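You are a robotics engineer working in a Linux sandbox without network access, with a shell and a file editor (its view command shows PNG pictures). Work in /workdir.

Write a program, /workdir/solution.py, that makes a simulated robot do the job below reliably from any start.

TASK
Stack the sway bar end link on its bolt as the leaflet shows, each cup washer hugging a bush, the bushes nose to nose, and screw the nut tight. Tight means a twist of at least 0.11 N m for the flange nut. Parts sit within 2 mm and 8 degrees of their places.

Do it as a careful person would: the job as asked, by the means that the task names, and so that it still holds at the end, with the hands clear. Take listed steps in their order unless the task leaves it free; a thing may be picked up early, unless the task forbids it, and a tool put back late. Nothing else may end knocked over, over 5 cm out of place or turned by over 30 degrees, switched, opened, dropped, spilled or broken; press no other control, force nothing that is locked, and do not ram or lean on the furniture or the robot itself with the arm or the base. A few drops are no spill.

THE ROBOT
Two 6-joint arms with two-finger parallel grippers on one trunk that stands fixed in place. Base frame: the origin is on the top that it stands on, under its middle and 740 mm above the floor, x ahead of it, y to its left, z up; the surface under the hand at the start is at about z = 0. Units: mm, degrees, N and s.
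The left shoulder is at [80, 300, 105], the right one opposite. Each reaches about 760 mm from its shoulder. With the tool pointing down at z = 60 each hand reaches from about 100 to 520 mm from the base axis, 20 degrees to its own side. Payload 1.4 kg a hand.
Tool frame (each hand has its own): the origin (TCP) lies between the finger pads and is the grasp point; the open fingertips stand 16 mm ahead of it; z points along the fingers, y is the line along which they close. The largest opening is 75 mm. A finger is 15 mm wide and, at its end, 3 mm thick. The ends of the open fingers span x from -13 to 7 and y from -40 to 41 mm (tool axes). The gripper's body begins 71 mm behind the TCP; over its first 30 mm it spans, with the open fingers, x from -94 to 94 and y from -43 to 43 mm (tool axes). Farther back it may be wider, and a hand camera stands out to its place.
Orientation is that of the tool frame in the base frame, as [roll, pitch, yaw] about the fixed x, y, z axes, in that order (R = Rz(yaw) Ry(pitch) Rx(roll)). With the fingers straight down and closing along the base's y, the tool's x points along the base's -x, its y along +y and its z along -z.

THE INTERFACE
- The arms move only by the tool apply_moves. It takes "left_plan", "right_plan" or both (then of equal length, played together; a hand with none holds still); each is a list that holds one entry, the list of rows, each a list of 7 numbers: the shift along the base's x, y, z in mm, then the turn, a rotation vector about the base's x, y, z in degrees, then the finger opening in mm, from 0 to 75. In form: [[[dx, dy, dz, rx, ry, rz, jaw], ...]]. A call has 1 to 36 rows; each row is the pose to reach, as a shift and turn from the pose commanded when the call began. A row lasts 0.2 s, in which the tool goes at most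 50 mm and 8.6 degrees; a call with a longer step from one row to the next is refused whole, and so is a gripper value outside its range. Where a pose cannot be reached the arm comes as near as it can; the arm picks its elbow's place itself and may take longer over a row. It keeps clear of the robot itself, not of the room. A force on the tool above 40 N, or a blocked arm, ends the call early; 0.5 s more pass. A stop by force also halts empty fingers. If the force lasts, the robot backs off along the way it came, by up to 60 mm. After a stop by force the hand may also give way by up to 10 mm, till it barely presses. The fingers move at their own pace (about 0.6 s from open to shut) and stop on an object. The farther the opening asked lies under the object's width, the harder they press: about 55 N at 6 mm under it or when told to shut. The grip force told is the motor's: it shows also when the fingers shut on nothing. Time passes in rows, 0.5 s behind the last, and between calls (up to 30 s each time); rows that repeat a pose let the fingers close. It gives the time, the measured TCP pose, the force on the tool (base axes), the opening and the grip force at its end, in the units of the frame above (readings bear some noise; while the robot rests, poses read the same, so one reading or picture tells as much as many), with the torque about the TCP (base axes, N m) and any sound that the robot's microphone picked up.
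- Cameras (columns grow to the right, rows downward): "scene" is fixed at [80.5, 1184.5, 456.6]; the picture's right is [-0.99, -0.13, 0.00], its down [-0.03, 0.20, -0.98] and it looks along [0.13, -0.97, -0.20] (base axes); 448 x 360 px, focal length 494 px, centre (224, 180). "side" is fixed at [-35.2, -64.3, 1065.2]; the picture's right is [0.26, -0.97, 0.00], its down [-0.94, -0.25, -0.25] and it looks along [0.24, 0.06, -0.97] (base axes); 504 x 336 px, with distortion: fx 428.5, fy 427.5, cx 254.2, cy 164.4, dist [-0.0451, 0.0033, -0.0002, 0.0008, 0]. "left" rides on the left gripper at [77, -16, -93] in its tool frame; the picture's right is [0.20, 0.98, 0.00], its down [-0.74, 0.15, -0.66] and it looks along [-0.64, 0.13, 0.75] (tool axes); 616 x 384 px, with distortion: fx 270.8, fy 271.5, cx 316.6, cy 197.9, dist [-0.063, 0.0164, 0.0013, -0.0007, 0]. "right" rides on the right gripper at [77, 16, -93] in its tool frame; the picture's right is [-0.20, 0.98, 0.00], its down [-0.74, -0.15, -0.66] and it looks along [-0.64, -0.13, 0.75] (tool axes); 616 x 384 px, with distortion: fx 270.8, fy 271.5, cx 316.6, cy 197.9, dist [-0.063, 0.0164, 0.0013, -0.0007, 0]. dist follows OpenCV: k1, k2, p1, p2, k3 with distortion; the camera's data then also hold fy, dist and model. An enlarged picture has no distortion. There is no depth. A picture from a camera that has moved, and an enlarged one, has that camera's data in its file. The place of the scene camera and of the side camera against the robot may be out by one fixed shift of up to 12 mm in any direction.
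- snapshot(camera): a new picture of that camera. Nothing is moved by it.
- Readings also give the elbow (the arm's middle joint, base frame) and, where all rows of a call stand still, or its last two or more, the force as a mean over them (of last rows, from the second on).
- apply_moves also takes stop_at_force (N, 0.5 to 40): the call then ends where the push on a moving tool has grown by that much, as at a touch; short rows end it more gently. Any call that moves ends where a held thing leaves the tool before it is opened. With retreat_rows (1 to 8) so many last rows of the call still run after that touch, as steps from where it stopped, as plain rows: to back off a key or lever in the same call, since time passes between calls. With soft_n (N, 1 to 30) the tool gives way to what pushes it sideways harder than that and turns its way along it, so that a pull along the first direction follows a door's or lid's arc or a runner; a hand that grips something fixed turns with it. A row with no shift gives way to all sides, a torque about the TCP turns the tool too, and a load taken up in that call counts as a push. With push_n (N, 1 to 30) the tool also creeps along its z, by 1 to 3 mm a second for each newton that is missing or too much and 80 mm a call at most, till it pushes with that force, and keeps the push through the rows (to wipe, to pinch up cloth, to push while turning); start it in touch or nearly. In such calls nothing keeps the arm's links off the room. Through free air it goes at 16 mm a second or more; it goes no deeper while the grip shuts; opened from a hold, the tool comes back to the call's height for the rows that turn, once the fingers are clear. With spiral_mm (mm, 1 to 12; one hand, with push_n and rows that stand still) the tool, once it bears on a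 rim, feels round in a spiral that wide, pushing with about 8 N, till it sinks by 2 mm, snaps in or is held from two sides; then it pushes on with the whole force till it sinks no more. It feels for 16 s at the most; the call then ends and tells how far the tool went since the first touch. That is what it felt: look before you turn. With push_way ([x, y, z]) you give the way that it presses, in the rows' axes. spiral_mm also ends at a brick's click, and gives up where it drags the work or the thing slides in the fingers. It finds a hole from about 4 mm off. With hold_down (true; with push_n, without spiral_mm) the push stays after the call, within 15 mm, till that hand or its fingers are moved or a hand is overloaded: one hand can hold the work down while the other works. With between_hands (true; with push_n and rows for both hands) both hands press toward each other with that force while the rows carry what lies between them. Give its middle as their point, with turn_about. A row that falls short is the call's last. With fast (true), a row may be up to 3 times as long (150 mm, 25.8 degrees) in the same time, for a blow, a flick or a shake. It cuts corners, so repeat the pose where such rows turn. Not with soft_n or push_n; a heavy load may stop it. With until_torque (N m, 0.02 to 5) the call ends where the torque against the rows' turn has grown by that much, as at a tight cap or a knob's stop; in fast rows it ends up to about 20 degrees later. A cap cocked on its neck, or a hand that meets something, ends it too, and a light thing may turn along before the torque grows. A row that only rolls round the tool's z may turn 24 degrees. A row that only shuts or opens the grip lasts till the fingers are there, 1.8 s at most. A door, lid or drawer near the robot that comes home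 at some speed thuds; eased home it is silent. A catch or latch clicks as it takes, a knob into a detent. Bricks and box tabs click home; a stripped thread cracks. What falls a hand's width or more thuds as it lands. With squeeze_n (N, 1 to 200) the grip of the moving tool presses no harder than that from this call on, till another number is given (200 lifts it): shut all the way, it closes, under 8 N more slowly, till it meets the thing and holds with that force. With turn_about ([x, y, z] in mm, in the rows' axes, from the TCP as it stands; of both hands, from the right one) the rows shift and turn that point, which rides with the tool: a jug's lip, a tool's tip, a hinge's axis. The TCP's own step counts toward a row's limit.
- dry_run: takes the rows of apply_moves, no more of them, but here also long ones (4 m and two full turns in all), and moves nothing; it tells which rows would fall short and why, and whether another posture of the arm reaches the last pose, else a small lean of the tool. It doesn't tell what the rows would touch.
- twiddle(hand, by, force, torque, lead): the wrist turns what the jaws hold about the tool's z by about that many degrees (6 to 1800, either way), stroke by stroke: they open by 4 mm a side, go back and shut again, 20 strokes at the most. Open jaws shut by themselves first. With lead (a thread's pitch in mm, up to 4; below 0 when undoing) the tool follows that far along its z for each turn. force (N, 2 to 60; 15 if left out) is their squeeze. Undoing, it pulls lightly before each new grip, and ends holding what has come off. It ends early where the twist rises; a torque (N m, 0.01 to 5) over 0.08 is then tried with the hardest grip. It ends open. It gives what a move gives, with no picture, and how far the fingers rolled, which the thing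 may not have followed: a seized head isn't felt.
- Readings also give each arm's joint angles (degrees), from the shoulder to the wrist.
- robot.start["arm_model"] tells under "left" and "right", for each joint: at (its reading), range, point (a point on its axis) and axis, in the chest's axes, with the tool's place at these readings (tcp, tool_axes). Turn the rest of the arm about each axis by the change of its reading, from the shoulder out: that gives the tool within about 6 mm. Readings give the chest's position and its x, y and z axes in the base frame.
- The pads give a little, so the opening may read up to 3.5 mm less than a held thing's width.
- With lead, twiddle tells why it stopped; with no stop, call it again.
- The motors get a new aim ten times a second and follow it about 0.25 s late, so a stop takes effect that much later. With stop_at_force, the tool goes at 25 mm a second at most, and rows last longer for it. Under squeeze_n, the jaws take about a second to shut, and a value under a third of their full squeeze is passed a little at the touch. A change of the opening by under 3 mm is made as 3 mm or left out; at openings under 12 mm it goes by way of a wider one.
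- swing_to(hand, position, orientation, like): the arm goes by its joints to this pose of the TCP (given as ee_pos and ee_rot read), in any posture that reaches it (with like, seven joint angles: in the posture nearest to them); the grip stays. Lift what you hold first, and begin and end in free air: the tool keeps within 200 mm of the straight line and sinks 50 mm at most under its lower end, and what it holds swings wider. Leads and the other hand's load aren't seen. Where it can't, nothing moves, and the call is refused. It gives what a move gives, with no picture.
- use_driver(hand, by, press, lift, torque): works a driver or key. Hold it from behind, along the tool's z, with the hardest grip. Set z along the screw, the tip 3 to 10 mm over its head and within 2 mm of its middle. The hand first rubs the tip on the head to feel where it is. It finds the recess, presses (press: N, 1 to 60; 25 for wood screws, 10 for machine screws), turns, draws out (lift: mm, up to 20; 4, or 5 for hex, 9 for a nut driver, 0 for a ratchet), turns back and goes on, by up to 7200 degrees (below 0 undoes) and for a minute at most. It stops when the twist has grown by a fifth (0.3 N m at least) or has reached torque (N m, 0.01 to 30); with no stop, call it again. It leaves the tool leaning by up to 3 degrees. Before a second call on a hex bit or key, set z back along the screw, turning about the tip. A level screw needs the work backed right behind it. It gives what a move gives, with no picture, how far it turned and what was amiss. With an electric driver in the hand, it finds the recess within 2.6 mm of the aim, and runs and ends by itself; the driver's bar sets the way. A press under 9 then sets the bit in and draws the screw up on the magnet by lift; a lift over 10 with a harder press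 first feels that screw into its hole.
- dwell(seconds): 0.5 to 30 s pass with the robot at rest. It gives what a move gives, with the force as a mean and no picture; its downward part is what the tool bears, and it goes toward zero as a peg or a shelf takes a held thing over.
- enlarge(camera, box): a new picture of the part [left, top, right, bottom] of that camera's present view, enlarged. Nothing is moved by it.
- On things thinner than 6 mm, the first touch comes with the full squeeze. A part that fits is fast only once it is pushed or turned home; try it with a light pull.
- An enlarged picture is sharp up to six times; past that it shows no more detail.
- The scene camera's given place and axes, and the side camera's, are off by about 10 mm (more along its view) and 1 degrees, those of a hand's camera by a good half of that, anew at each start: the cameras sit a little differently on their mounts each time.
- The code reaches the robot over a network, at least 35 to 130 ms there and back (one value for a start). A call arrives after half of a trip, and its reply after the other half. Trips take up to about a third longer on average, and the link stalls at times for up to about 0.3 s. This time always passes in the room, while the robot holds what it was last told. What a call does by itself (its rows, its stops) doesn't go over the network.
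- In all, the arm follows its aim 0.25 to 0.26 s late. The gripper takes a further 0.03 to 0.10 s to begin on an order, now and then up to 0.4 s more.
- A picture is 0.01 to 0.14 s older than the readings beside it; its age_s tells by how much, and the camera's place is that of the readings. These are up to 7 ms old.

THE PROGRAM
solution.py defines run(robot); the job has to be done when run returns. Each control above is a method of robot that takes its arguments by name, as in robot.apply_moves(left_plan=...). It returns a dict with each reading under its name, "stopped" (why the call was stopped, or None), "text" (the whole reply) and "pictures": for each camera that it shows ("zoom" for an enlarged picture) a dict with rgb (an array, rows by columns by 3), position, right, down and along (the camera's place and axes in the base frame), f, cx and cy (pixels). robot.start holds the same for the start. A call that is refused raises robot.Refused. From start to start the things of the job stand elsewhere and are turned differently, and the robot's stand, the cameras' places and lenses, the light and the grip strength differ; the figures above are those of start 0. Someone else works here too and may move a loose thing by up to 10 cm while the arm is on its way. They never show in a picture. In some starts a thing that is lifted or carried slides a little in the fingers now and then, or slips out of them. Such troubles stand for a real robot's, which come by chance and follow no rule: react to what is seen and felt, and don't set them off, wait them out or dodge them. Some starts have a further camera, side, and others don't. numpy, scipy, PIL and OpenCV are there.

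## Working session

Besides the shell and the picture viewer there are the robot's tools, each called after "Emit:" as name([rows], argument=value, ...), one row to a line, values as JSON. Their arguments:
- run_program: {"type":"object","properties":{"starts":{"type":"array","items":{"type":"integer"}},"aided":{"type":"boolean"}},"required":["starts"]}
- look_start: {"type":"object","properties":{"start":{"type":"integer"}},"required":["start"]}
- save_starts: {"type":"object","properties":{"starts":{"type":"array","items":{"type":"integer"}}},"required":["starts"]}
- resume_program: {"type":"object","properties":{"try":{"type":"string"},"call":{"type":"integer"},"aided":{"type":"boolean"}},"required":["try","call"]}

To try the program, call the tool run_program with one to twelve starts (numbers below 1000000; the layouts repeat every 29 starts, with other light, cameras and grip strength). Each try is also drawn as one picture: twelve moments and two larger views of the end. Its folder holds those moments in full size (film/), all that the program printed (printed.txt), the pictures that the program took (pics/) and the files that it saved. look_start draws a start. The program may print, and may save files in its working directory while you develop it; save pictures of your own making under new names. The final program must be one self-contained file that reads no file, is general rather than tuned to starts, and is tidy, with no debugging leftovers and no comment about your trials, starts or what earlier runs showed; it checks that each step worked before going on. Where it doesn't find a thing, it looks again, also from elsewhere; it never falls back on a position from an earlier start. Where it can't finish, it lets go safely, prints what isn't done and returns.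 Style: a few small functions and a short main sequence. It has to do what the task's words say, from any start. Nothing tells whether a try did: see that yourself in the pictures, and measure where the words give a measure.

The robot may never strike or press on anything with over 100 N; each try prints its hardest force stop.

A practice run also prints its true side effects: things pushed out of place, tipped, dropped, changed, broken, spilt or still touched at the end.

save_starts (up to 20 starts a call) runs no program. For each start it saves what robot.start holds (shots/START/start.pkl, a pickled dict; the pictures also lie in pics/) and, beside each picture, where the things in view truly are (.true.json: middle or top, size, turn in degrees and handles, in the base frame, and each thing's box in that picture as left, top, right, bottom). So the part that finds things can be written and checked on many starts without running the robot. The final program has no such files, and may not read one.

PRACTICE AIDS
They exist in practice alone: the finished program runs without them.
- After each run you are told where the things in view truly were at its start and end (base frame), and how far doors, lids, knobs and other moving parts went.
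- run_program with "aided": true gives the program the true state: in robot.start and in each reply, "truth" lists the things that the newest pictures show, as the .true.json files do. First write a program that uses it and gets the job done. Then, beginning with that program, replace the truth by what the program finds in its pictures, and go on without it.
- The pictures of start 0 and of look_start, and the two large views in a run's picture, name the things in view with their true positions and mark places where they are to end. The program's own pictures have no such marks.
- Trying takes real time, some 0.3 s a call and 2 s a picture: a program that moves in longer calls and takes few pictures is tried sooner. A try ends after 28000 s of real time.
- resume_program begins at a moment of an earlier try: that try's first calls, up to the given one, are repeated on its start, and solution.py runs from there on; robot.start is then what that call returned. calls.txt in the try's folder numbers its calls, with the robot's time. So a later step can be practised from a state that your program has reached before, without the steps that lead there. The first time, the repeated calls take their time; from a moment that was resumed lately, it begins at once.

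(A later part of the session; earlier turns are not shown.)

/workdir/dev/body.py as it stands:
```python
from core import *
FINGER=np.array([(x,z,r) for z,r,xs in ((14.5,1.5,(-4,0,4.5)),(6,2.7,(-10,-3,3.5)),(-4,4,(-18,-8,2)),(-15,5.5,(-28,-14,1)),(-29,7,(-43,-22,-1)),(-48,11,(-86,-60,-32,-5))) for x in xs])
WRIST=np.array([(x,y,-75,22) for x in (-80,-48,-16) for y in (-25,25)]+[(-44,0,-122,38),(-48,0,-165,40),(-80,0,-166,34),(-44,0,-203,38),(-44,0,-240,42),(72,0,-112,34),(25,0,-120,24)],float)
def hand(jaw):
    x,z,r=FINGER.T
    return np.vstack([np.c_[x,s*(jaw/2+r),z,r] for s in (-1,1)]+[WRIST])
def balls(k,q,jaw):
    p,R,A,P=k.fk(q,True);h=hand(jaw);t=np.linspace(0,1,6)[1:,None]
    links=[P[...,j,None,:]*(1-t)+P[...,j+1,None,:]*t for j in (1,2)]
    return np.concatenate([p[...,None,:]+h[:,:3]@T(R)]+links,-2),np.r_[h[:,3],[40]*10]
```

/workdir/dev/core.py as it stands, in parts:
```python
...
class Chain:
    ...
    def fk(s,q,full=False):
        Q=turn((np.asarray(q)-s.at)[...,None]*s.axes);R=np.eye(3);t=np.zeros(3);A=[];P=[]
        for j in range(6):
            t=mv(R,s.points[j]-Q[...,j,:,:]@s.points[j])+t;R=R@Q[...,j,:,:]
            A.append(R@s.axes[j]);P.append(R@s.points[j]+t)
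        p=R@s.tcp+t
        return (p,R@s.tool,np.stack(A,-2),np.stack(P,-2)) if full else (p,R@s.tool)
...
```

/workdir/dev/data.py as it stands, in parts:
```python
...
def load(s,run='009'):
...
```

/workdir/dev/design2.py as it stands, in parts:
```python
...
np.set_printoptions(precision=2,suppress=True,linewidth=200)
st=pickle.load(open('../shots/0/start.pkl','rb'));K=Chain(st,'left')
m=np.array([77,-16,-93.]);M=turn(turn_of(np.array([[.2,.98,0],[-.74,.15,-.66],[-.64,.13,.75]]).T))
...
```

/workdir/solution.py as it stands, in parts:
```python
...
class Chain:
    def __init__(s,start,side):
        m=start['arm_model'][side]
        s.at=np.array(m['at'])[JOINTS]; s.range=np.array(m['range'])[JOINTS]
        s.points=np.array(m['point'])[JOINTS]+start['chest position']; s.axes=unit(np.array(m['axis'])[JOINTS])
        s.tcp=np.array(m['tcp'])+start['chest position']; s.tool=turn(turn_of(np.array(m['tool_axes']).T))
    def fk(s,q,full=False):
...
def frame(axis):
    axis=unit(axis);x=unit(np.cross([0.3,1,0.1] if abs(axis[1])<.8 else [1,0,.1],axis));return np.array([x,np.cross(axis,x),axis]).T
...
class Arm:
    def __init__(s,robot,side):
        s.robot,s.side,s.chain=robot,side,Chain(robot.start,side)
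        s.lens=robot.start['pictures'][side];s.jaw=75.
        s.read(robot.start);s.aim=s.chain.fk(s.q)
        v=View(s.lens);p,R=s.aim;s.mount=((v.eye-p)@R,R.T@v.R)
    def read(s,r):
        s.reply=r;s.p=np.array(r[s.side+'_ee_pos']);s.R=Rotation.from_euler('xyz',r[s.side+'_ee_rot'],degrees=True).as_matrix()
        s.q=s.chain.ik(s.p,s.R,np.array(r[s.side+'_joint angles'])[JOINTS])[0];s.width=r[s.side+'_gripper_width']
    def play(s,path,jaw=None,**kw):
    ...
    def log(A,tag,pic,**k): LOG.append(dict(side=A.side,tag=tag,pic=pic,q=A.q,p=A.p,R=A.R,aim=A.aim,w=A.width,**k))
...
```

```bash
mkdir -p /workdir/src && cd /workdir/src && cat > a_arm.py <<'E'
"""Stack the sway bar end link on its bolt and screw the flange nut tight.

Lengths are in mm and angles in degrees, in the robot's base frame.
"""
import copy

import cv2
import numpy as np
from scipy import ndimage
from scipy.spatial.transform import Rotation

norm = np.linalg.norm
UP = np.array([0, 0, 1.])
OPEN = 75.


class Trouble(Exception):
    """A step did not work."""


# ---------------------------------------------------------------- geometry

def unit(v):
    v = np.asarray(v, float)
    return v / np.maximum(norm(v, axis=-1, keepdims=True), 1e-9)


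def turn(v):
    """Rotation matrices of rotation vectors."""
    v = np.asarray(v, float)
    return Rotation.from_rotvec(v.reshape(-1, 3), degrees=True).as_matrix().reshape(v.shape + (3,))


def turn_of(R):
    """Rotation vectors of rotation matrices."""
    return Rotation.from_matrix(R.reshape(-1, 3, 3)).as_rotvec(degrees=True).reshape(R.shape[:-1])


def apply(R, v):
    return (R @ np.asarray(v, float)[..., None])[..., 0]


def inverse(R):
    return np.swapaxes(R, -1, -2)


def swing(a, b):
    """The shortest rotation that takes the direction a to the direction b."""
    axis = np.cross(a, b)
    if norm(axis) < 1e-6:
        axis = np.cross(a, np.eye(3)[np.argmin(np.abs(a))])
    return turn(unit(axis) * angle(a, b))


def angle(a, b):
    return np.degrees(np.arccos(np.clip((unit(a) * unit(b)).sum(-1), -1, 1)))


# ---------------------------------------------------------------- the arms

JOINTS = [0, 1, 3, 4, 5, 6]
HOME = np.array([5, -25, 95, 80, 90, 0.])
FRICTION = np.array([.3, -.8, .6, .6, .6, .5])

# How an arm differs from its model: joint zeros, sag, the camera's shift and turn, the foot's shift and turn.
USUAL_ERROR = np.array([0, 0, .4, 0, 0, 0, 0, -.6, 0, -.3, -1.6, .25] + [0] * 10 + [-.6, 0])
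ERROR_SPREAD = np.array([.6, .6, .8, 2, 2, 3, .01, .3, .5, .3, .6, .4] + [6] * 3 + [.4] * 3 + [10, 4, 4, .25, .45, .1])


class Chain:
    """An arm's kinematics, for any number of postures at once."""

    def __init__(self, start, side):
        model = start['arm_model'][side]
        self.zero = np.array(model['at'])[JOINTS]
        self.limits = np.array(model['range'])[JOINTS].T + np.outer([1, -1], [3, 3, 3, 2, 8, 4])
        self.points = np.array(model['point'])[JOINTS] + start['chest position']
        self.axes = unit(np.array(model['axis'])[JOINTS])
        self.tcp = np.array(model['tcp']) + start['chest position']
        self.tool = turn(turn_of(np.array(model['tool_axes']).T))

    def corrected(self, error):
        new, foot, tilt = copy.copy(self), self.points[0], turn(error[21:24])
        new.zero = self.zero - error[:6]
        new.points, new.tcp = [(p - foot) @ tilt.T + foot + error[18:21] for p in (self.points, self.tcp)]
        new.axes, new.tool = self.axes @ tilt.T, tilt @ self.tool
        return new

    def links(self, q):
        """The tool's place and turn, and each joint's axis and point."""
        turns = turn((q - self.zero)[..., None] * self.axes)
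        R, shift, axes, points = np.eye(3), np.zeros(3), [], []
        for j, point in enumerate(self.points):
            shift = apply(R, point - turns[..., j, :, :] @ point) + shift
            R = R @ turns[..., j, :, :]
            axes.append(R @ self.axes[j])
            points.append(R @ point + shift)
        return R @ self.tcp + shift, R @ self.tool, np.stack(axes, -2), np.stack(points, -2)

    def pose(self, q):
        return self.links(q)[:2]

    def loads(self, q):
        """The weight that each joint bears, about 1 at its most."""
        p, R, axes, points = self.links(q)
        lever = (p + R @ [-30, 0, -120])[..., None, :] - points
        lever[..., :3, :] += points[..., 2:4, :].mean(-2, keepdims=True) - points[..., :3, :]
        lever[..., 1, :] += .7 * (points[..., 2, :] - points[..., 1, :])
        return np.cross(axes, lever)[..., 2] / [300, 600, 400, 100, 100, 100]

    def solve(self, p, R, q=None):
        """The postures for tool poses, and whether each is within the arm's reach."""
        if q is None:
            wrist = p + R @ [-44, 0, -166] - self.points[0]
            q = np.zeros(p.shape[:-1] + (6,)) + [0, 20, 80, 45, 90, 0]
            q[..., 0] = np.degrees(np.arctan2(wrist[..., 1], wrist[..., 0])) * self.axes[0, 2]
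        q = np.zeros(p.shape[:-1] + (6,)) + q
        for _ in range(25):
            at, turned, axes, points = self.links(q)
            miss = np.concatenate([p - at, 3 * turn_of(R @ inverse(turned))], -1)
            if np.abs(miss).max() < .01:
                break
            J = np.concatenate([np.radians(np.cross(axes, at[..., None, :] - points)), 3 * axes], -1)
            step = np.linalg.solve(J @ inverse(J) + .01 * np.eye(6), J @ miss[..., None])[..., 0]
            q = q + step / np.maximum(1, np.abs(step).max(-1, keepdims=True) / 35)
        q = (q + 180) % 360 - 180
        return q, (norm(miss, axis=-1) < .2) & (self.slack(q) > 0)

    def slack(self, q):
        return np.minimum(q - self.limits[0], self.limits[1] - q).min(-1)


class Arm:
    """Moves one arm and takes its pictures. Postures and poses are the true ones, not the motors'."""

    def __init__(self, robot, side):
        self.robot, self.side, self.jaw = robot, side, OPEN
        self.model, self.lens = Chain(robot.start, side), robot.start['pictures'][side]
        self.read(robot.start)
        self.aim = p, R = self.model.pose(self.motors)
        view = View(self.lens)
        self.mount = (view.eye - p) @ R, R.T @ view.R
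        self.correct(USUAL_ERROR)
        self.goal = self.q

    def correct(self, error):
        self.error, self.chain = error, self.model.corrected(error)
        self.camera = self.mount[0] + error[12:15], turn(error[15:18]) @ self.mount[1]

    def sag(self, q):
        return self.error[6:12] * self.model.loads(q)

    @property
    def q(self):
        return self.motors + self.sag(self.motors)

    @property
    def pose(self):
        return self.chain.pose(self.q)

    def eye(self, q):
        p, R = self.chain.pose(q)
        return p + R @ self.camera[0], R @ self.camera[1]

    def read(self, reply):
        self.reply, self.width = reply, reply[self.side + '_gripper_width']
        R = Rotation.from_euler('xyz', reply[self.side + '_ee_rot'], degrees=True).as_matrix()
        near = np.array(reply[self.side + '_joint angles'])[JOINTS]
        self.motors = self.model.solve(np.array(reply[self.side + '_ee_pos']), R, near)[0]

    def play(self, path, jaw=None, **options):
        """Go through the postures, one a row. False if the arm was stopped on the way."""
        self.jaw = self.jaw if jaw is None else float(np.clip(jaw, 0, OPEN))
        for piece in np.array_split(np.array(path), (len(path) + 35) // 36):
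            p, R = self.model.pose(piece - self.sag(piece - self.sag(piece)))
            rows = np.c_[p - self.aim[0], turn_of(R @ self.aim[1].T), np.full(len(p), self.jaw)]
            self.read(self.robot.apply_moves(**{self.side + '_plan': [rows.tolist()]}, **options))
            self.aim, self.goal = (p[-1], R[-1]), piece[-1]
            if self.reply['stopped'] or np.abs(self.q - self.goal).max() > 4:
                note('stopped', self.side, self.reply['stopped'], self.q, self.goal)  # D
                self.aim, self.goal = self.model.pose(self.motors), self.q
                return False
        return True

    def glide(self, q, jaw=None):
        """Straight in the joints to a posture, easing in and out."""
        share = np.linspace(0, 1, 100)
        p, R = self.chain.pose(self.goal + (q - self.goal) * share[:, None])
        rows = np.maximum(norm(np.diff(p, axis=0), axis=1) / 36, norm(turn_of(R[1:] @ inverse(R[:-1])), axis=1) / 7.5)
        rows = np.r_[0, np.cumsum(rows + 1e-9)]
        steps = np.r_[.5, np.ones(int(rows[-1])), .6, .3, 0]
        share = np.interp(np.cumsum(steps) / steps.sum() * rows[-1], rows, share)
        return self.play(self.goal + (q - self.goal) * share[:, None], jaw)

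    def straight(self, p, R, step):
        """The postures on the straight way to a tool pose."""
        p0, R0 = self.chain.pose(self.goal)
        spin = turn_of(R @ R0.T)
        share = np.linspace(0, 1, int(max(norm(p - p0) / step, norm(spin) / 5)) + 2)[1:, None]
        return self.chain.solve(p0 + share * (p - p0), turn(share * spin) @ R0, self.goal)[0]

    def grip(self, jaw):
        return self.play([self.goal] * 3, jaw)

    def picture(self, point=None, span=100):
        """The hand camera's whole view, or an enlarged one about span wide around the point."""
        if point is None:
            picture = self.robot.snapshot(camera=self.side)['pictures'][self.side]
        else:
            eye, R = self.eye(self.q)
            x, lens = (point - eye) @ R, self.lens
            K = np.array([[lens['f'], 0, lens['cx']], [0, lens['fy'], lens['cy']], [0, 0, 1.]])
            middle = cv2.projectPoints(x[None], np.zeros(3), np.zeros(3), K, np.array(lens['dist']))[0].ravel()
            size = np.array(lens['rgb'].shape[1::-1])
            half = size / 2 * np.clip(span * lens['f'] / x[2] / size[0], 1 / 6, .8)
            middle = np.clip(middle, half, size - half)
            box = np.round(np.r_[middle - half, middle + half]).astype(int).tolist()
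            picture = self.robot.enlarge(camera=self.side, box=box)['pictures']['zoom']
        view = View(picture)
        R = view.R @ self.mount[1].T
        view.motors = self.motors = self.model.solve(view.eye - R @ self.mount[0], R, self.motors)[0]
        view.eye, view.R = self.eye(self.q)
        return view


E
cat > b_view.py <<'E'
# ---------------------------------------------------------------- pictures

class View:
    """A picture without distortion, and where it was taken from."""

    def __init__(self, picture):
        self.K = np.array([[picture['f'], 0, picture['cx'] - .5],
                           [0, picture.get('fy', picture['f']), picture['cy'] - .5], [0, 0, 1]])
        self.rgb = np.ascontiguousarray(picture['rgb'])
        if 'dist' in picture:
            self.rgb = cv2.undistort(self.rgb, self.K, np.array(picture['dist'], float))
        self.size = np.array(self.rgb.shape[1::-1])
        self.eye = np.array(picture['position'], float)
        self.R = turn(turn_of(np.array([picture['right'], picture['down'], picture['along']]).T))
        r, g, b = np.log(cv2.GaussianBlur(self.rgb.astype(np.float32), (0, 0), 1) + 20).transpose(2, 0, 1)
        self.colours = np.dstack([(r + g + b) / 3, 1.5 * (r - g), .7 * ((r + g) / 2 - b)])

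    def project(self, points):
        x = (points - self.eye) @ self.R @ self.K.T
        return x[..., :2] / np.maximum(x[..., 2:], 1)

    def ray(self, pixels):
        return unit(np.concatenate([pixels, np.ones_like(pixels[..., :1])], -1) @ np.linalg.inv(self.K).T @ self.R.T)

    def scale(self, point):
        """Pixels a millimetre."""
        return self.K[0, 0] / max((point - self.eye) @ self.R[:, 2], 50)

    def inside(self, pixels):
        return ((pixels > 4) & (pixels < self.size - 5)).all(-1)


def sample(image, pixels):
    grid = pixels.astype(np.float32).reshape(len(pixels), -1, 2)
    values = cv2.remap(image, grid, None, cv2.INTER_LINEAR, borderMode=cv2.BORDER_REPLICATE)
    return values.reshape(pixels.shape[:-1] + image.shape[2:])


E
cat > dbg_head.py <<'E'
import pickle as _pk, time as _tm
np.set_printoptions(precision=2, suppress=True, linewidth=220)
_OUT = [None]
_CALLS = []
def note(*a):
    if _OUT[0] is None: _OUT[0] = open('log.txt', 'w')
    print(f'[{len(_CALLS)} {_tm.process_time():.0f}]', *[round(float(x), 2) if isinstance(x, (float, np.floating)) else x for x in a], file=_OUT[0], flush=True)
class Recorder:
    def __init__(s, robot):
        s.robot, s.start, s.Refused = robot, robot.start, robot.Refused
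        _pk.dump(robot.start, open('start.pkl', 'wb')); s.f = open('calls.pkl', 'wb')
    def __getattr__(s, name):
        def call(**kw):
            r = getattr(s.robot, name)(**kw)
            slim = dict(r, pictures={k: {a: b for a, b in p.items() if a != 'rgb'} for k, p in r.get('pictures', {}).items()})
            _CALLS.append(name); _pk.dump((name, kw, slim), s.f); s.f.flush()
            return r
        return call


E
cat > x_exp.py <<'E'
SURVEY = [[30, -15, 85, 75, 80, 90], [20, -20, 100, 70, 75, 110], [15, 0, 90, 65, 45, 110], [-15, -25, 100, 82, 75, 110], [50, -20, 90, 70, 115, 35], [40, -15, 110, 25, 135, -50], [5, -25, 100, 80, 120, -65], [10, -30, 105, 80, 135, -100], [20, -10, 95, 70, 135, -110], [60, -20, 95, 80, 115, -110], [10, 25, 35, 65, 50, -110], [0, -20, 110, 30, 40, -90], [-15, -25, 105, 60, 65, -25], [25, -25, 90, 80, 70, -25]]
DOWN = np.diag([-1., 1, -1])
def run(robot):
    robot = Recorder(robot); arms = [Arm(robot, s) for s in ('left', 'right')]
    for a in arms:
        a.glide(np.r_[a.goal[0], -15, 90, 82, a.goal[4:]]); a.glide(HOME)
    for a in arms:
        for q in SURVEY: a.glide(np.array(q, float)); a.picture()
        a.glide(HOME)
    rng = np.random.default_rng(1); res = []
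    for a, s in zip(arms, (1, -1)):
        for name, p, yaw in (('high', [300, s * 300, 255], 0), ('low', [290, s * 310, 110], 25)) if s > 0 else (('low', [340, s * 300, 110], 0),):
            p = np.array(p, float); R = turn([0, 0, yaw]) @ turn([0, -25, 0]) @ DOWN; way = -UP if name == 'high' else R[:, 2]
            q0, ok = a.chain.solve(p, R); assert ok; a.glide(q0)
            for rep in range(2):
                for kind in ('plain', 'ff', 'd1', 'd1.5'):
                    pp = p + rng.uniform(-2, 2, 3); q = a.chain.solve(pp, R, q0)[0]; a.glide(q)
                    a.play([q + FRICTION * x * (-1) ** (i // 2) for i, x in enumerate(np.linspace(2.5, .5, 16))] + [q])
                    e0 = a.pose[0] - pp, a.q - q
                    path = a.straight(pp + 25 * way, R, 2.5); g = path[-1]; n = len(path)
                    if kind == 'ff': path = path + np.clip((g - q) / .4, -1, 1) * np.array([.3, .45, .65, .65, .5, .4])
                    if kind[0] == 'd':
                        path = np.vstack([path, [g] * 5]); amp = float(kind[1:]) * np.r_[np.ones(n - 2), np.linspace(1, .4, 6), 0]
                        path = path + FRICTION * (amp * (-1) ** (np.arange(len(path)) // 2))[:, None]
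                    a.play(path); res.append((a.side, name, kind, *e0, a.pose[0] - pp - 25 * way, a.q - g, g - q))
        a.glide(HOME)
    _pk.dump(res, open('res.pkl', 'wb'))
    a = arms[0]; out = []
    rng = np.random.default_rng(int(abs(robot.start['left_ft_force'][0] * 100 + robot.start['right_ft_force'][1] * 1000)))
    while len(out) < 40:
        az = rng.uniform(-100, 30); p = np.array([60, 300, 0]) + turn([0, 0, az]) @ [rng.uniform(100, 290), 0, rng.choice([15, 15, 200])]
        R = turn([0, 0, az + rng.uniform(-100, 100)]) @ turn([0, -rng.uniform(-20, 45 if p[2] < 50 else 90), 0]) @ DOWN
        q, ok = a.chain.solve(p, R)
        if not ok: continue
        pp, RR = a.model.pose(np.linspace(a.goal, q, 9)[1:])
        r = robot.dry_run(left_plan=[np.c_[pp - a.aim[0], turn_of(RR @ a.aim[1].T), np.full(8, 40)].tolist()]); out.append((q, r['text']))
    _pk.dump(out, open('dry.pkl', 'wb'))
E
cat a_arm.py b_view.py dbg_head.py x_exp.py > ../solution.py; python -c "import ast;ast.parse(open('../solution.py').read())"
```

```text
(no output)
```

Emit:
run_program(starts=[0,1,2,7,9,12,14,15,20,22,25,28])

```text
start 0: the program ran to its end; ended at 309 s after 179 calls; force stops 0; side effects: none; picture: runs/010_start0/film.png
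truly, at the start (base frame, mm): cup washer middle [306.0, 252.0, 27.0], turned -94.0 degrees; blue link bush middle [384.0, -118.0, 10.0], turned -152.0 degrees; blue link bush middle [224.0, -257.0, 22.0], turned -100.0 degrees; cup washer middle [302.0, 192.0, 24.0], turned -94.0 degrees; spacer tube middle [238.0, -70.0, 23.0], turned -84.0 degrees; cup washer middle [358.0, 188.0, 27.0], turned -94.0 degrees; yellow link bush middle [284.0, 48.0, 14.0], turned 17.0 degrees; yellow link bush middle [280.0, -267.0, 22.0], turned -100.0 degrees; cup washer middle [362.0, 248.0, 24.0], turned -94.0 degrees; flange nut middle [241.0, 60.0, 6.0], turned -175.0 degrees; washer board middle [330.0, 190.0, 15.0], turned -94.0 degrees; bush board middle [263.0, -203.0, 11.0], turned -100.0 degrees; end link leaflet middle [580.0, -142.0, 133.0], turned -88.0 degrees
truly, at the end (base frame, mm): cup washer middle [306.0, 252.0, 27.0], turned -94.0 degrees; blue link bush middle [384.0, -118.0, 10.0], turned -152.0 degrees; blue link bush middle [224.0, -257.0, 22.0], turned -100.0 degrees; cup washer middle [302.0, 192.0, 24.0], turned -94.0 degrees; spacer tube middle [238.0, -70.0, 23.0], turned -84.0 degrees; cup washer middle [358.0, 188.0, 27.0], turned -94.0 degrees; yellow link bush middle [284.0, 48.0, 14.0], turned 17.0 degrees; yellow link bush middle [280.0, -267.0, 22.0], turned -100.0 degrees; cup washer middle [362.0, 248.0, 24.0], turned -94.0 degrees; flange nut middle [241.0, 60.0, 6.0], turned -175.0 degrees; bush board middle [263.0, -203.0, 11.0], turned -100.0 degrees; washer board middle [330.0, 190.0, 15.0], turned -94.0 degrees; end link leaflet middle [580.0, -142.0, 133.0], turned -88.0 degrees

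start 1: the program ran to its end; ended at 310 s after 179 calls; force stops 0; side effects: none; picture: runs/010_start1/film.png
truly, at the start (base frame, mm): cup washer middle [159.0, 456.0, 27.0], turned -55.0 degrees; blue link bush middle [250.0, 12.0, 14.0], turned 94.0 degrees; blue link bush middle [297.0, -96.0, 22.0], turned -89.0 degrees; cup washer middle [194.0, 406.0, 24.0], turned -55.0 degrees; spacer tube middle [204.0, 35.0, 23.0], turned 6.0 degrees; cup washer middle [240.0, 439.0, 27.0], turned -55.0 degrees; yellow link bush middle [199.0, -7.0, 10.0], turned -74.0 degrees; yellow link bush middle [353.0, -95.0, 22.0], turned -89.0 degrees; cup washer middle [205.0, 488.0, 24.0], turned -55.0 degrees; flange nut middle [440.0, 571.0, 6.0], turned -51.0 degrees; washer board middle [217.0, 423.0, 15.0], turned -55.0 degrees; bush board middle [324.0, -35.0, 11.0], turned -89.0 degrees; nylon cam middle [360.0, 1005.0, 13.0], turned -90.0 degrees
truly, at the end (base frame, mm): cup washer middle [159.0, 456.0, 27.0], turned -55.0 degrees; blue link bush middle [250.0, 12.0, 14.0], turned 94.0 degrees; blue link bush middle [297.0, -96.0, 22.0], turned -89.0 degrees; cup washer middle [194.0, 406.0, 24.0], turned -55.0 degrees; spacer tube middle [204.0, 35.0, 23.0], turned 6.0 degrees; cup washer middle [240.0, 439.0, 27.0], turned -55.0 degrees; yellow link bush middle [199.0, -7.0, 10.0], turned -74.0 degrees; yellow link bush middle [353.0, -95.0, 22.0], turned -89.0 degrees; cup washer middle [205.0, 488.0, 24.0], turned -55.0 degrees; flange nut middle [440.0, 571.0, 6.0], turned -51.0 degrees; washer board middle [217.0, 423.0, 15.0], turned -55.0 degrees; end link leaflet middle [522.0, 160.0, 133.0], turned -96.0 degrees; bush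 board middle [324.0, -35.0, 11.0], turned -89.0 degrees

start 2: the program ran to its end; ended at 307 s after 179 calls; force stops 0; side effects: none; picture: runs/010_start2/film.png
truly, at the start (base frame, mm): cup washer middle [345.0, 230.0, 27.0], turned -123.0 degrees; blue link bush middle [224.0, -127.0, 10.0], turned -15.0 degrees; blue link bush middle [354.0, -334.0, 22.0], turned -66.0 degrees; cup washer middle [313.0, 179.0, 24.0], turned -123.0 degrees; spacer tube middle [367.0, -12.0, 23.0], turned -50.0 degrees; cup washer middle [360.0, 149.0, 27.0], turned -123.0 degrees; yellow link bush middle [434.0, -211.0, 10.0], turned 97.0 degrees; yellow link bush middle [405.0, -311.0, 22.0], turned -66.0 degrees; cup washer middle [392.0, 199.0, 24.0], turned -123.0 degrees; flange nut middle [265.0, -80.0, 11.0], turned 31.0 degrees; bush board middle [355.0, -268.0, 11.0], turned -66.0 degrees; washer board middle [336.0, 164.0, 15.0], turned -123.0 degrees; end link leaflet middle [594.0, 19.0, 133.0], turned -94.0 degrees
truly, at the end (base frame, mm): cup washer middle [345.0, 230.0, 27.0], turned -123.0 degrees; blue link bush middle [224.0, -127.0, 10.0], turned -15.0 degrees; blue link bush middle [354.0, -334.0, 22.0], turned -66.0 degrees; cup washer middle [313.0, 179.0, 24.0], turned -123.0 degrees; spacer tube middle [367.0, -12.0, 23.0], turned -50.0 degrees; cup washer middle [360.0, 149.0, 27.0], turned -123.0 degrees; yellow link bush middle [434.0, -211.0, 10.0], turned 97.0 degrees; yellow link bush middle [405.0, -311.0, 22.0], turned -66.0 degrees; cup washer middle [392.0, 199.0, 24.0], turned -123.0 degrees; flange nut middle [265.0, -80.0, 11.0], turned 31.0 degrees; bush board middle [355.0, -268.0, 11.0], turned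 -66.0 degrees; washer board middle [336.0, 164.0, 15.0], turned -123.0 degrees

start 7: the program ran to its end; ended at 313 s after 179 calls; force stops 0; side effects: none; picture: runs/010_start7/film.png
truly, at the start (base frame, mm): cup washer middle [297.0, 260.0, 27.0], turned -90.0 degrees; blue link bush middle [329.0, -418.0, 10.0], turned -93.0 degrees; blue link bush middle [371.0, -334.0, 22.0], turned -84.0 degrees; cup washer middle [297.0, 200.0, 24.0], turned -90.0 degrees; spacer tube middle [336.0, 48.0, 8.0], turned 1.0 degrees; cup washer middle [353.0, 200.0, 27.0], turned -90.0 degrees; yellow link bush middle [470.0, -278.0, 10.0], turned 160.0 degrees; yellow link bush middle [427.0, -328.0, 22.0], turned -84.0 degrees; cup washer middle [353.0, 260.0, 24.0], turned -90.0 degrees; flange nut middle [162.0, 247.0, 6.0], turned 34.0 degrees; bush board middle [392.0, -271.0, 11.0], turned -84.0 degrees; washer board middle [325.0, 200.0, 15.0], turned -90.0 degrees; end link leaflet middle [520.0, 64.0, 133.0], turned -84.0 degrees
truly, at the end (base frame, mm): cup washer middle [297.0, 260.0, 27.0], turned -90.0 degrees; blue link bush middle [329.0, -418.0, 10.0], turned -93.0 degrees; blue link bush middle [371.0, -334.0, 22.0], turned -84.0 degrees; cup washer middle [297.0, 200.0, 24.0], turned -90.0 degrees; spacer tube middle [336.0, 48.0, 8.0], turned 1.0 degrees; cup washer middle [353.0, 200.0, 27.0], turned -90.0 degrees; yellow link bush middle [470.0, -278.0, 10.0], turned 160.0 degrees; yellow link bush middle [427.0, -328.0, 22.0], turned -84.0 degrees; cup washer middle [353.0, 260.0, 24.0], turned -90.0 degrees; flange nut middle [162.0, 247.0, 6.0], turned 34.0 degrees; bush board middle [392.0, -271.0, 11.0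], turned -84.0 degrees; washer board middle [325.0, 200.0, 15.0], turned -90.0 degrees; end link leaflet middle [520.0, 64.0, 133.0], turned -84.0 degrees

start 9: the program ran to its end; ended at 313 s after 179 calls; force stops 0; side effects: none; picture: runs/010_start9/film.png
truly, at the start (base frame, mm): cup washer middle [209.0, 338.0, 27.0], turned -64.0 degrees; blue link bush middle [327.0, 110.0, 20.0], turned -152.0 degrees; blue link bush middle [331.0, -226.0, 22.0], turned -89.0 degrees; cup washer middle [236.0, 284.0, 24.0], turned -64.0 degrees; spacer tube middle [401.0, 51.0, 23.0], turned 1.0 degrees; cup washer middle [286.0, 309.0, 27.0], turned -64.0 degrees; yellow link bush middle [221.0, -93.0, 10.0], turned 31.0 degrees; yellow link bush middle [387.0, -224.0, 22.0], turned -89.0 degrees; cup washer middle [259.0, 363.0, 24.0], turned -64.0 degrees; flange nut middle [262.0, 214.0, 18.0], turned -168.0 degrees; bush board middle [357.0, -165.0, 11.0], turned -89.0 degrees; washer board middle [261.0, 297.0, 15.0], turned -64.0 degrees; end link leaflet middle [553.0, 63.0, 133.0], turned -96.0 degrees
truly, at the end (base frame, mm): cup washer middle [209.0, 338.0, 27.0], turned -64.0 degrees; blue link bush middle [327.0, 110.0, 20.0], turned -152.0 degrees; blue link bush middle [331.0, -226.0, 22.0], turned -89.0 degrees; cup washer middle [236.0, 284.0, 24.0], turned -64.0 degrees; spacer tube middle [401.0, 51.0, 23.0], turned 1.0 degrees; cup washer middle [286.0, 309.0, 27.0], turned -64.0 degrees; yellow link bush middle [221.0, -93.0, 10.0], turned 31.0 degrees; yellow link bush middle [387.0, -224.0, 22.0], turned -89.0 degrees; cup washer middle [259.0, 363.0, 24.0], turned -64.0 degrees; flange nut middle [262.0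, 214.0, 18.0], turned -168.0 degrees; washer board middle [261.0, 297.0, 15.0], turned -64.0 degrees; bush board middle [357.0, -165.0, 11.0], turned -89.0 degrees; end link leaflet middle [553.0, 63.0, 133.0], turned -96.0 degrees

start 12: the program ran to its end; ended at 315 s after 179 calls; force stops 0; side effects: none; picture: runs/010_start12/film.png
truly, at the start (base frame, mm): cup washer middle [170.0, 445.0, 27.0], turned -90.0 degrees; blue link bush middle [375.0, 189.0, 10.0], turned -10.0 degrees; blue link bush middle [172.0, -71.0, 22.0], turned -115.0 degrees; cup washer middle [170.0, 385.0, 24.0], turned -90.0 degrees; spacer tube middle [183.0, 8.0, 35.0], turned -78.0 degrees; cup washer middle [226.0, 386.0, 27.0], turned -90.0 degrees; yellow link bush middle [416.0, -142.0, 10.0], turned -38.0 degrees; yellow link bush middle [222.0, -94.0, 22.0], turned -115.0 degrees; cup washer middle [226.0, 446.0, 24.0], turned -90.0 degrees; flange nut middle [396.0, 435.0, 6.0], turned -172.0 degrees; washer board middle [198.0, 385.0, 15.0], turned -90.0 degrees; bush board middle [222.0, -28.0, 11.0], turned -115.0 degrees; nylon cam middle [360.0, 1005.0, 13.0], turned -90.0 degrees
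truly, at the end (base frame, mm): cup washer middle [170.0, 445.0, 27.0], turned -90.0 degrees; blue link bush middle [375.0, 189.0, 10.0], turned -10.0 degrees; blue link bush middle [172.0, -71.0, 22.0], turned -115.0 degrees; cup washer middle [170.0, 385.0, 24.0], turned -90.0 degrees; spacer tube middle [183.0, 8.0, 35.0], turned -78.0 degrees; cup washer middle [226.0, 386.0, 27.0], turned -90.0 degrees; yellow link bush middle [416.0, -142.0, 10.0], turned -38.0 degrees; yellow link bush middle [222.0, -94.0, 22.0], turned -115.0 degrees; cup washer middle [226.0, 446.0, 24.0], turned -90.0 degrees; flange nut middle [396.0, 435.0, 6.0], turned -172.0 degrees; washer board middle [198.0, 385.0, 15.0], turned -90.0 degrees; bush board middle [222.0, -28.0, 11.0], turned -115.0 degrees; end link leaflet middle [592.0, 223.0, 133.0], turned -88.0 degrees

start 14: the program ran to its end; ended at 308 s after 179 calls; force stops 0; side effects: none; picture: runs/010_start14/film.png
truly, at the start (base frame, mm): cup washer middle [219.0, 500.0, 27.0], turned -110.0 degrees; blue link bush middle [289.0, 259.0, 10.0], turned -85.0 degrees; blue link bush middle [205.0, -119.0, 22.0], turned -55.0 degrees; cup washer middle [198.0, 444.0, 24.0], turned -110.0 degrees; spacer tube middle [356.0, 271.0, 23.0], turned -26.0 degrees; cup washer middle [251.0, 425.0, 27.0], turned -110.0 degrees; yellow link bush middle [271.0, 94.0, 10.0], turned -176.0 degrees; yellow link bush middle [251.0, -87.0, 22.0], turned -55.0 degrees; cup washer middle [271.0, 481.0, 24.0], turned -110.0 degrees; flange nut middle [499.0, 471.0, 6.0], turned -51.0 degrees; washer board middle [225.0, 434.0, 15.0], turned -110.0 degrees; bush board middle [193.0, -54.0, 11.0],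 turned -55.0 degrees; nylon cam middle [360.0, 1005.0, 13.0], turned -90.0 degrees
truly, at the end (base frame, mm): cup washer middle [219.0, 500.0, 27.0], turned -110.0 degrees; blue link bush middle [289.0, 259.0, 10.0], turned -85.0 degrees; blue link bush middle [205.0, -119.0, 22.0], turned -55.0 degrees; cup washer middle [198.0, 444.0, 24.0], turned -110.0 degrees; spacer tube middle [356.0, 271.0, 23.0], turned -26.0 degrees; cup washer middle [251.0, 425.0, 27.0], turned -110.0 degrees; yellow link bush middle [271.0, 94.0, 10.0], turned -176.0 degrees; yellow link bush middle [251.0, -87.0, 22.0], turned -55.0 degrees; cup washer middle [271.0, 481.0, 24.0], turned -110.0 degrees; flange nut middle [499.0, 471.0, 6.0], turned -51.0 degrees; washer board middle [225.0, 434.0, 15.0], turned -110.0 degrees; bush board middle [193.0, -54.0, 11.0], turned -55.0 degrees; end link leaflet middle [573.0, 192.0, 133.0], turned -96.0 degrees

start 15: the program ran to its end; ended at 311 s after 179 calls; force stops 0; side effects: none; picture: runs/010_start15/film.png
truly, at the start (base frame, mm): cup washer middle [189.0, 246.0, 27.0], turned -98.0 degrees; blue link bush middle [243.0, -252.0, 10.0], turned -126.0 degrees; blue link bush middle [211.0, -197.0, 22.0], turned -104.0 degrees; cup washer middle [181.0, 186.0, 24.0], turned -98.0 degrees; spacer tube middle [452.0, -178.0, 23.0], turned 68.0 degrees; cup washer middle [236.0, 179.0, 27.0], turned -98.0 degrees; yellow link bush middle [298.0, 5.0, 14.0], turned -80.0 degrees; yellow link bush middle [266.0, -210.0, 22.0], turned -104.0 degrees; cup washer middle [244.0, 238.0, 24.0], turned -98.0 degrees; flange nut middle [236.0, -5.0, 6.0], turned -126.0 degrees; end link leaflet middle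 [499.0, 158.0, 133.0], turned -90.0 degrees; bush board middle [253.0, -145.0, 11.0], turned -104.0 degrees; washer board middle [209.0, 183.0, 15.0], turned -98.0 degrees
truly, at the end (base frame, mm): cup washer middle [189.0, 246.0, 27.0], turned -98.0 degrees; blue link bush middle [243.0, -252.0, 10.0], turned -126.0 degrees; blue link bush middle [211.0, -197.0, 22.0], turned -104.0 degrees; cup washer middle [181.0, 186.0, 24.0], turned -98.0 degrees; spacer tube middle [452.0, -178.0, 23.0], turned 68.0 degrees; cup washer middle [236.0, 179.0, 27.0], turned -98.0 degrees; yellow link bush middle [298.0, 5.0, 14.0], turned -80.0 degrees; yellow link bush middle [266.0, -210.0, 22.0], turned -104.0 degrees; cup washer middle [244.0, 238.0, 24.0], turned -98.0 degrees; flange nut middle [236.0, -5.0, 6.0], turned -126.0 degrees; washer board middle [209.0, 183.0, 15.0], turned -98.0 degrees; bush board middle [253.0, -145.0, 11.0], turned -104.0 degrees; end link leaflet middle [499.0, 158.0, 133.0], turned -90.0 degrees

start 20: the program ran to its end; ended at 307 s after 179 calls; force stops 0; side effects: none; picture: runs/010_start20/film.png
truly, at the start (base frame, mm): cup washer middle [129.0, 161.0, 27.0], turned -56.0 degrees; blue link bush middle [418.0, -291.0, 10.0], turned 46.0 degrees; blue link bush middle [231.0, -348.0, 22.0], turned -88.0 degrees; cup washer middle [162.0, 111.0, 24.0], turned -56.0 degrees; spacer tube middle [432.0, -212.0, 23.0], turned 41.0 degrees; cup washer middle [209.0, 142.0, 27.0], turned -56.0 degrees; yellow link bush middle [324.0, -203.0, 15.0], turned 109.0 degrees; yellow link bush middle [287.0, -346.0, 22.0], turned -88.0 degrees; cup washer middle [176.0, 192.0, 24.0], turned -56.0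 degrees; flange nut middle [386.0, -55.0, 6.0], turned -72.0 degrees; bush board middle [257.0, -287.0, 11.0], turned -88.0 degrees; end link leaflet middle [581.0, -146.0, 133.0], turned -95.0 degrees; washer board middle [186.0, 126.0, 15.0], turned -56.0 degrees
truly, at the end (base frame, mm): cup washer middle [129.0, 161.0, 27.0], turned -56.0 degrees; blue link bush middle [418.0, -291.0, 10.0], turned 46.0 degrees; blue link bush middle [231.0, -348.0, 22.0], turned -88.0 degrees; cup washer middle [162.0, 111.0, 24.0], turned -56.0 degrees; spacer tube middle [432.0, -212.0, 23.0], turned 41.0 degrees; cup washer middle [209.0, 142.0, 27.0], turned -56.0 degrees; yellow link bush middle [324.0, -203.0, 15.0], turned 109.0 degrees; yellow link bush middle [287.0, -346.0, 22.0], turned -88.0 degrees; cup washer middle [176.0, 192.0, 24.0], turned -56.0 degrees; flange nut middle [386.0, -55.0, 6.0], turned -72.0 degrees; bush board middle [257.0, -287.0, 11.0], turned -88.0 degrees; washer board middle [186.0, 126.0, 15.0], turned -56.0 degrees; end link leaflet middle [581.0, -146.0, 133.0], turned -95.0 degrees

start 22: the program ran to its end; ended at 310 s after 179 calls; force stops 0; side effects: none; picture: runs/010_start22/film.png
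truly, at the start (base frame, mm): cup washer middle [225.0, 163.0, 27.0], turned -62.0 degrees; blue link bush middle [426.0, -486.0, 10.0], turned 2.0 degrees; blue link bush middle [185.0, -402.0, 22.0], turned -120.0 degrees; cup washer middle [253.0, 110.0, 24.0], turned -62.0 degrees; spacer tube middle [433.0, -252.0, 23.0], turned 153.0 degrees; cup washer middle [302.0, 137.0, 27.0], turned -62.0 degrees; yellow link bush middle [223.0, -88.0, 10.0], turned -139.0 degrees; yellow link bush middle [234.0, -430.0, 22.0], turned -120.0 degrees; cup washer middle [274.0, 190.0, 24.0], turned -62.0 degrees; flange nut middle [386.0, -86.0, 6.0], turned 90.0 degrees; bush board middle [240.0, -364.0, 11.0], turned -120.0 degrees; washer board middle [278.0, 124.0, 15.0], turned -62.0 degrees
truly, at the end (base frame, mm): cup washer middle [225.0, 163.0, 27.0], turned -62.0 degrees; blue link bush middle [426.0, -486.0, 10.0], turned 2.0 degrees; blue link bush middle [185.0, -402.0, 22.0], turned -120.0 degrees; cup washer middle [253.0, 110.0, 24.0], turned -62.0 degrees; spacer tube middle [433.0, -252.0, 23.0], turned 153.0 degrees; cup washer middle [302.0, 137.0, 27.0], turned -62.0 degrees; yellow link bush middle [223.0, -88.0, 10.0], turned -139.0 degrees; yellow link bush middle [234.0, -430.0, 22.0], turned -120.0 degrees; cup washer middle [274.0, 190.0, 24.0], turned -62.0 degrees; flange nut middle [386.0, -86.0, 6.0], turned 90.0 degrees; bush board middle [240.0, -364.0, 11.0], turned -120.0 degrees; washer board middle [278.0, 124.0, 15.0], turned -62.0 degrees; end link leaflet middle [581.0, -150.0, 133.0], turned -84.0 degrees

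start 25: the program ran to its end; ended at 310 s after 179 calls; force stops 0; side effects: none; picture: runs/010_start25/film.png
truly, at the start (base frame, mm): cup washer middle [259.0, 254.0, 27.0], turned -109.0 degrees; blue link bush middle [396.0, -253.0, 10.0], turned 8.0 degrees; blue link bush middle [284.0, -297.0, 22.0], turned -99.0 degrees; cup washer middle [240.0, 198.0, 24.0], turned -109.0 degrees; spacer tube middle [314.0, -90.0, 8.0], turned -79.0 degrees; cup washer middle [293.0, 179.0, 27.0], turned -109.0 degrees; yellow link bush middle [412.0, -110.0, 10.0], turned 78.0 degrees; yellow link bush middle [339.0, -306.0, 22.0], turned -99.0 degrees; cup washer middle [312.0, 236.0, 24.0], turned -109.0 degrees; flange nut middle [351.0, 370.0, 6.0], turned -20.0 degrees; bush board middle [322.0, -242.0, 11.0], turned -99.0 degrees; washer board middle [266.0, 188.0, 15.0], turned -109.0 degrees; end link leaflet middle [570.0, -56.0, 133.0], turned -95.0 degrees
truly, at the end (base frame, mm): cup washer middle [259.0, 254.0, 27.0], turned -109.0 degrees; blue link bush middle [396.0, -253.0, 10.0], turned 8.0 degrees; blue link bush middle [284.0, -297.0, 22.0], turned -99.0 degrees; cup washer middle [240.0, 198.0, 24.0], turned -109.0 degrees; spacer tube middle [314.0, -90.0, 8.0], turned -79.0 degrees; cup washer middle [293.0, 179.0, 27.0], turned -109.0 degrees; yellow link bush middle [412.0, -110.0, 10.0], turned 78.0 degrees; yellow link bush middle [339.0, -306.0, 22.0], turned -99.0 degrees; cup washer middle [312.0, 236.0, 24.0], turned -109.0 degrees; flange nut middle [351.0, 370.0, 6.0], turned -20.0 degrees; bush board middle [322.0, -242.0, 11.0], turned -99.0 degrees; washer board middle [266.0, 188.0, 15.0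], turned -109.0 degrees; end link leaflet middle [570.0, -56.0, 133.0], turned -95.0 degrees

start 28: the program ran to its end; ended at 309 s after 179 calls; force stops 0; side effects: none; picture: runs/010_start28/film.png
truly, at the start (base frame, mm): cup washer middle [301.0, 199.0, 27.0], turned -84.0 degrees; blue link bush middle [148.0, -77.0, 10.0], turned 68.0 degrees; blue link bush middle [228.0, -368.0, 22.0], turned -95.0 degrees; cup washer middle [308.0, 140.0, 24.0], turned -84.0 degrees; spacer tube middle [197.0, -55.0, 23.0], turned -2.0 degrees; cup washer middle [363.0, 146.0, 27.0], turned -84.0 degrees; yellow link bush middle [291.0, 9.0, 10.0], turned 101.0 degrees; yellow link bush middle [284.0, -373.0, 22.0], turned -95.0 degrees; cup washer middle [357.0, 205.0, 24.0], turned -84.0 degrees; flange nut middle [119.0, 13.0, 6.0], turned 7.0 degrees; bush board middle [261.0, -311.0, 11.0], turned -95.0 degrees; washer board middle [336.0, 143.0, 15.0], turned -84.0 degrees; end link leaflet middle [540.0, -23.0, 133.0], turned -96.0 degrees
truly, at the end (base frame, mm): cup washer middle [301.0, 199.0, 27.0], turned -84.0 degrees; blue link bush middle [148.0, -77.0, 10.0], turned 68.0 degrees; blue link bush middle [228.0, -368.0, 22.0], turned -95.0 degrees; cup washer middle [308.0, 140.0, 24.0], turned -84.0 degrees; spacer tube middle [197.0, -55.0, 23.0], turned -2.0 degrees; cup washer middle [363.0, 146.0, 27.0], turned -84.0 degrees; yellow link bush middle [291.0, 9.0, 10.0], turned 101.0 degrees; yellow link bush middle [284.0, -373.0, 22.0], turned -95.0 degrees; cup washer middle [357.0, 205.0, 24.0], turned -84.0 degrees; flange nut middle [119.0, 13.0, 6.0], turned 7.0 degrees; bush board middle [261.0, -311.0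, 11.0], turned -95.0 degrees; washer board middle [336.0, 143.0, 15.0], turned -84.0 degrees; end link leaflet middle [540.0, -23.0, 133.0], turned -96.0 degrees
```

```bash
cd /workdir/dev && cat ../runs/010_start*/log.txt 2>/dev/null | head; python - <<'E'
import pickle,glob,numpy as np,collections,re
from body import *
np.set_printoptions(precision=2,suppress=True,linewidth=200)
R=[r for f in glob.glob('../runs/010_start*/res.pkl') for r in pickle.load(open(f,'rb'))]
for key in (('left','high'),('left','low'),('right','low')):
    A=[r for r in R if r[:2]==key];print(key,'dither',np.mean([r[3] for r in A],0),np.std([r[3] for r in A],0),np.mean([r[4] for r in A],0),np.std([r[4] for r in A],0),'dq',A[0][7])
    for k in ('plain','ff','d1','d1.5'):
        B=[r for r in A if r[2]==k];print('   ',k,np.mean([r[5] for r in B],0),np.std([r[5] for r in B],0),np.mean([r[6] for r in B],0),np.std([r[6] for r in B],0))
D=[r for f in glob.glob('../runs/010_start*/dry.pkl') for r in pickle.load(open(f,'rb'))]
print(collections.Counter(re.sub(r'[-\d.]+','#',t)[:200] for q,t in D).most_common(4))
st=pickle.load(open('../shots/0/start.pkl','rb'));K=Chain(st,'left');Q=np.array([d[0] for d in D]);bad=np.array(['every row' not in d[1] for d in D])
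B,r=balls(K,Q,40);n=len(r)-10;P=K.fk(Q,True)[3]
up=(np.linalg.norm(B[:,:n-1-6+7,None]-B[:,None,n:n+4],axis=-1)-r[:n,None]-40).min((1,2))
post=(np.hypot(np.hypot(B[:,:n,0]-60,B[:,:n,1]-300)-0,np.maximum(B[:,:n,2]-110,0))-r[:n]-55).min(1)
pole=(np.hypot(B[...,0],B[...,1])-r-40).min(1)
m=np.minimum(up,post);print(bad.sum(),len(bad));print(np.c_[up,post,pole][bad][np.argsort(-m[bad])][:10].T);print(np.sort(m[~bad])[:30])
E
```

```text
('left', 'high') dither [-0.05 -0.07 -0.91] [0.7  0.46 0.71] [-0.01  0.03  0.17 -0.05 -0.05 -0.05] [0.13 0.16 0.19 0.15 0.16 0.15] dq [-0.   -2.57  8.23 -5.66 -0.   -0.  ]
    plain [-0.52  0.01 -0.23] [0.56 0.46 0.56] [-0.01  0.57 -0.54  0.72 -0.03 -0.03] [0.1  0.13 0.2  0.15 0.16 0.14]
    ff [-0.21 -0.17 -1.33] [0.74 0.49 0.5 ] [ 0.03  0.12  0.16  0.02 -0.02 -0.02] [0.12 0.2  0.23 0.22 0.13 0.15]
    d1 [-0.66 -0.16 -0.55] [0.74 0.46 0.52] [ 0.05  0.1  -0.01  0.22  0.02  0.03] [0.15 0.13 0.14 0.19 0.16 0.14]
    d1.5 [-0.65 -0.25 -0.68] [0.75 0.41 0.69] [ 0.08 -0.03  0.14  0.06  0.04  0.03] [0.1  0.18 0.25 0.17 0.12 0.16]
('left', 'low') dither [-0.23  0.02 -1.08] [0.53 0.43 0.81] [-0.03  0.09  0.15 -0.11 -0.06 -0.06] [0.14 0.14 0.14 0.14 0.16 0.17] dq [-1.21  2.57  3.54 -6.31 -0.46 -1.14]
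    plain [-0.14 -0.04  3.52] [0.53 0.43 0.56] [ 0.2  -0.37 -0.5   0.65  0.35  0.34] [0.13 0.19 0.16 0.16 0.12 0.16]
    ff [-0.6   0.15 -1.14] [0.6  0.5  0.36] [-0.05  0.14  0.11  0.01 -0.    0.06] [0.16 0.19 0.16 0.17 0.18 0.2 ]
    d1 [ 0.02 -0.41 -0.09] [0.72 0.61 0.58] [ 0.11  0.15 -0.11  0.12  0.03  0.06] [0.18 0.15 0.12 0.18 0.12 0.14]
    d1.5 [-0.68 -0.28 -0.73] [0.72 0.53 0.86] [0.12 0.06 0.08 0.07 0.09 0.08] [0.12 0.18 0.18 0.17 0.12 0.16]
('right', 'low') dither [-0.44  0.07 -0.97] [0.64 0.46 0.73] [ 0.01  0.07  0.13 -0.03 -0.01 -0.04] [0.1  0.16 0.17 0.15 0.13 0.13] dq [-0.01  2.97  2.78 -5.75 -0.   -0.01]
    plain [-0.24 -0.    4.49] [0.65 0.37 0.54] [-0.   -0.49 -0.55  0.73 -0.   -0.01] [0.08 0.21 0.23 0.18 0.11 0.11]
    ff [-0.72  0.32 -0.38] [0.56 0.4  0.66] [ 0.07 -0.05  0.1   0.06 -0.   -0.02] [0.1  0.12 0.18 0.17 0.11 0.11]
    d1 [-1.31  0.16 -0.88] [0.7  0.58 1.08] [0.06 0.06 0.06 0.24 0.06 0.05] [0.11 0.2  0.18 0.17 0.13 0.13]
    d1.5 [-1.11  0.15 -1.34] [0.66 0.33 0.92] [0.05 0.13 0.11 0.13 0.06 0.04] [0.1  0.15 0.17 0.15 0.17 0.14]
[('every row is in reach', 338), ("left hand would fall short: row # (row #: the arm would meet the robot's body; short by # mm and # degrees; no clear posture reaches the last pose from here; it does with the tool turned by [#, #, #] ", 50), ("left hand would fall short: row #, # (row #: the arm would meet the robot's body; short by # mm and # degrees; no clear posture reaches the last pose from here; it does with the tool turned by [#, #, ", 25), ("left hand would fall short: row #, # (row #: the arm would meet the robot's body; short by # mm and # degrees; no clear posture reaches the last pose from here)", 20)]
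142 480
[[162.16 161.91 161.13 160.59 152.89 152.75 151.04 147.13 147.51 147.25]
 [175.95 182.3  186.13 177.02 170.98 157.33 161.22 148.63 146.26 145.94]
 [-29.95 -71.74 -46.32 -54.99 -35.62 -37.99 -27.68 -25.16 -42.33 -42.06]]
[-23.21 -15.57 -11.59 -11.    -5.29  -4.43  -1.97  -0.22  -0.1    0.11   0.15   4.37   4.41   4.71   4.77   4.92   7.61   7.64   8.65   9.98  10.1   10.9   11.2   12.34  12.94  14.37  14.56  14.85
  14.95  16.39]
```

```bash
cd /workdir/dev && python - <<'E'
import pickle,glob,numpy as np,collections,re
from body import *
np.set_printoptions(precision=0,suppress=True,linewidth=200)
D=[r for f in glob.glob('../runs/010_start*/dry.pkl') for r in pickle.load(open(f,'rb'))]
st=pickle.load(open('../shots/0/start.pkl','rb'));K=Chain(st,'left');Q=np.array([d[0] for d in D])
bad=np.array(['every row' not in d[1] and '8' in d[1].split('(')[0] for d in D])
B,r=balls(K,Q,40);n=len(r)-10;p,R=K.fk(Q)
up=(np.linalg.norm(B[:,:n,None]-B[:,None,n:n+4],axis=-1)-r[:n,None]-40).min((1,2))
post=(np.hypot(np.hypot(B[:,:n,0]-60,B[:,:n,1]-300),np.maximum(B[:,:n,2]-110,0))-r[:n]-55).min(1)
pp=(np.hypot(B[...,0],B[...,1])-r-40);pole=pp.min(1)
m=np.minimum(np.minimum(up,post),pole);print(bad.sum(),len(bad));o=np.argsort(-m[bad])[:14];print(np.c_[up,post,pole,pp.argmin(1),p,Q][bad][o]);print(np.sort(m[~bad])[:40])
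print([D[i][1][:150] for i in np.flatnonzero(bad)[o[:3]]])
E
```

```text
142 480
[[ 85.  59.  56.  49. 100. 144.  16.  56. -18. 146.  53.  86.  75.]
 [ 75.  46.  63.  34. 102. 157.  16.  70. -26. 148.  55.  72. -83.]
 [ 74.  46.  64.  34. 102. 157.  16.  70. -26. 148.  55.  72. -83.]
 [ 54.  43.  60.  46. 135. 185.  15.  76. -17. 146.  55.  94. -50.]
 [ 83.  57.  42.  39.  85. 146.  16. 100. -18. 146.  53.  93. -67.]
 [ 76.  41.  80.  40. 151.  68.  16.  68. -19. 149.  19.  89.   0.]
 [ 69.  41.  50.  34.  56. 152.  17.  80. -31. 151.  52.  66. -72.]
 [ 71.  39.  67.  46. 155. 195.  15.  81. -18. 150.  55. 103. -66.]
 [100.  80.  39.  43.  38. 123.  17. 116. -11. 141.  52.  96. -67.]
 [ 91.  82.  34.  41.  40. 125.  17. 115.  -9. 140.  52.  96. -59.]
 [ 61.  32.  75.  39.  40. 173.  17. 109. -28. 150.  55.  85. -60.]
 [ 60.  30.  48.  15.  38. 140.  17. 121. -37. 157.  45. 125.  65.]
 [ 69.  29.  46.  34.  72. 136.  17.  74. -33. 153.  44.  66. -55.]
 [ 45.  28. 123.  49. 116. 193.  15.  29. -15. 148.  57.  78.  48.]]
[-23. -23. -22. -18. -17. -16. -15. -14. -14. -13. -12. -11.  -6.  -5.  -5.  -5.  -4.  -2.  -0.  -0.  -0.   0.   0.   3.   3.   3.   4.   4.   4.   4.   5.   5.   5.   7.   8.   8.   9.  10.  10.
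  11.]
["left hand would fall short: row 8 (row 8: the arm would meet the robot's body; short by 12.0 mm and 2.0 degrees; no clear posture reaches the last pos", "left hand would fall short: row 8 (row 8: the arm would meet the robot's body; short by 24.0 mm and 10.0 degrees; no clear posture reaches the last po", "left hand would fall short: row 8 (row 8: the arm would meet the robot's body; short by 23.0 mm and 10.0 degrees; no clear posture reaches the last po"]
```

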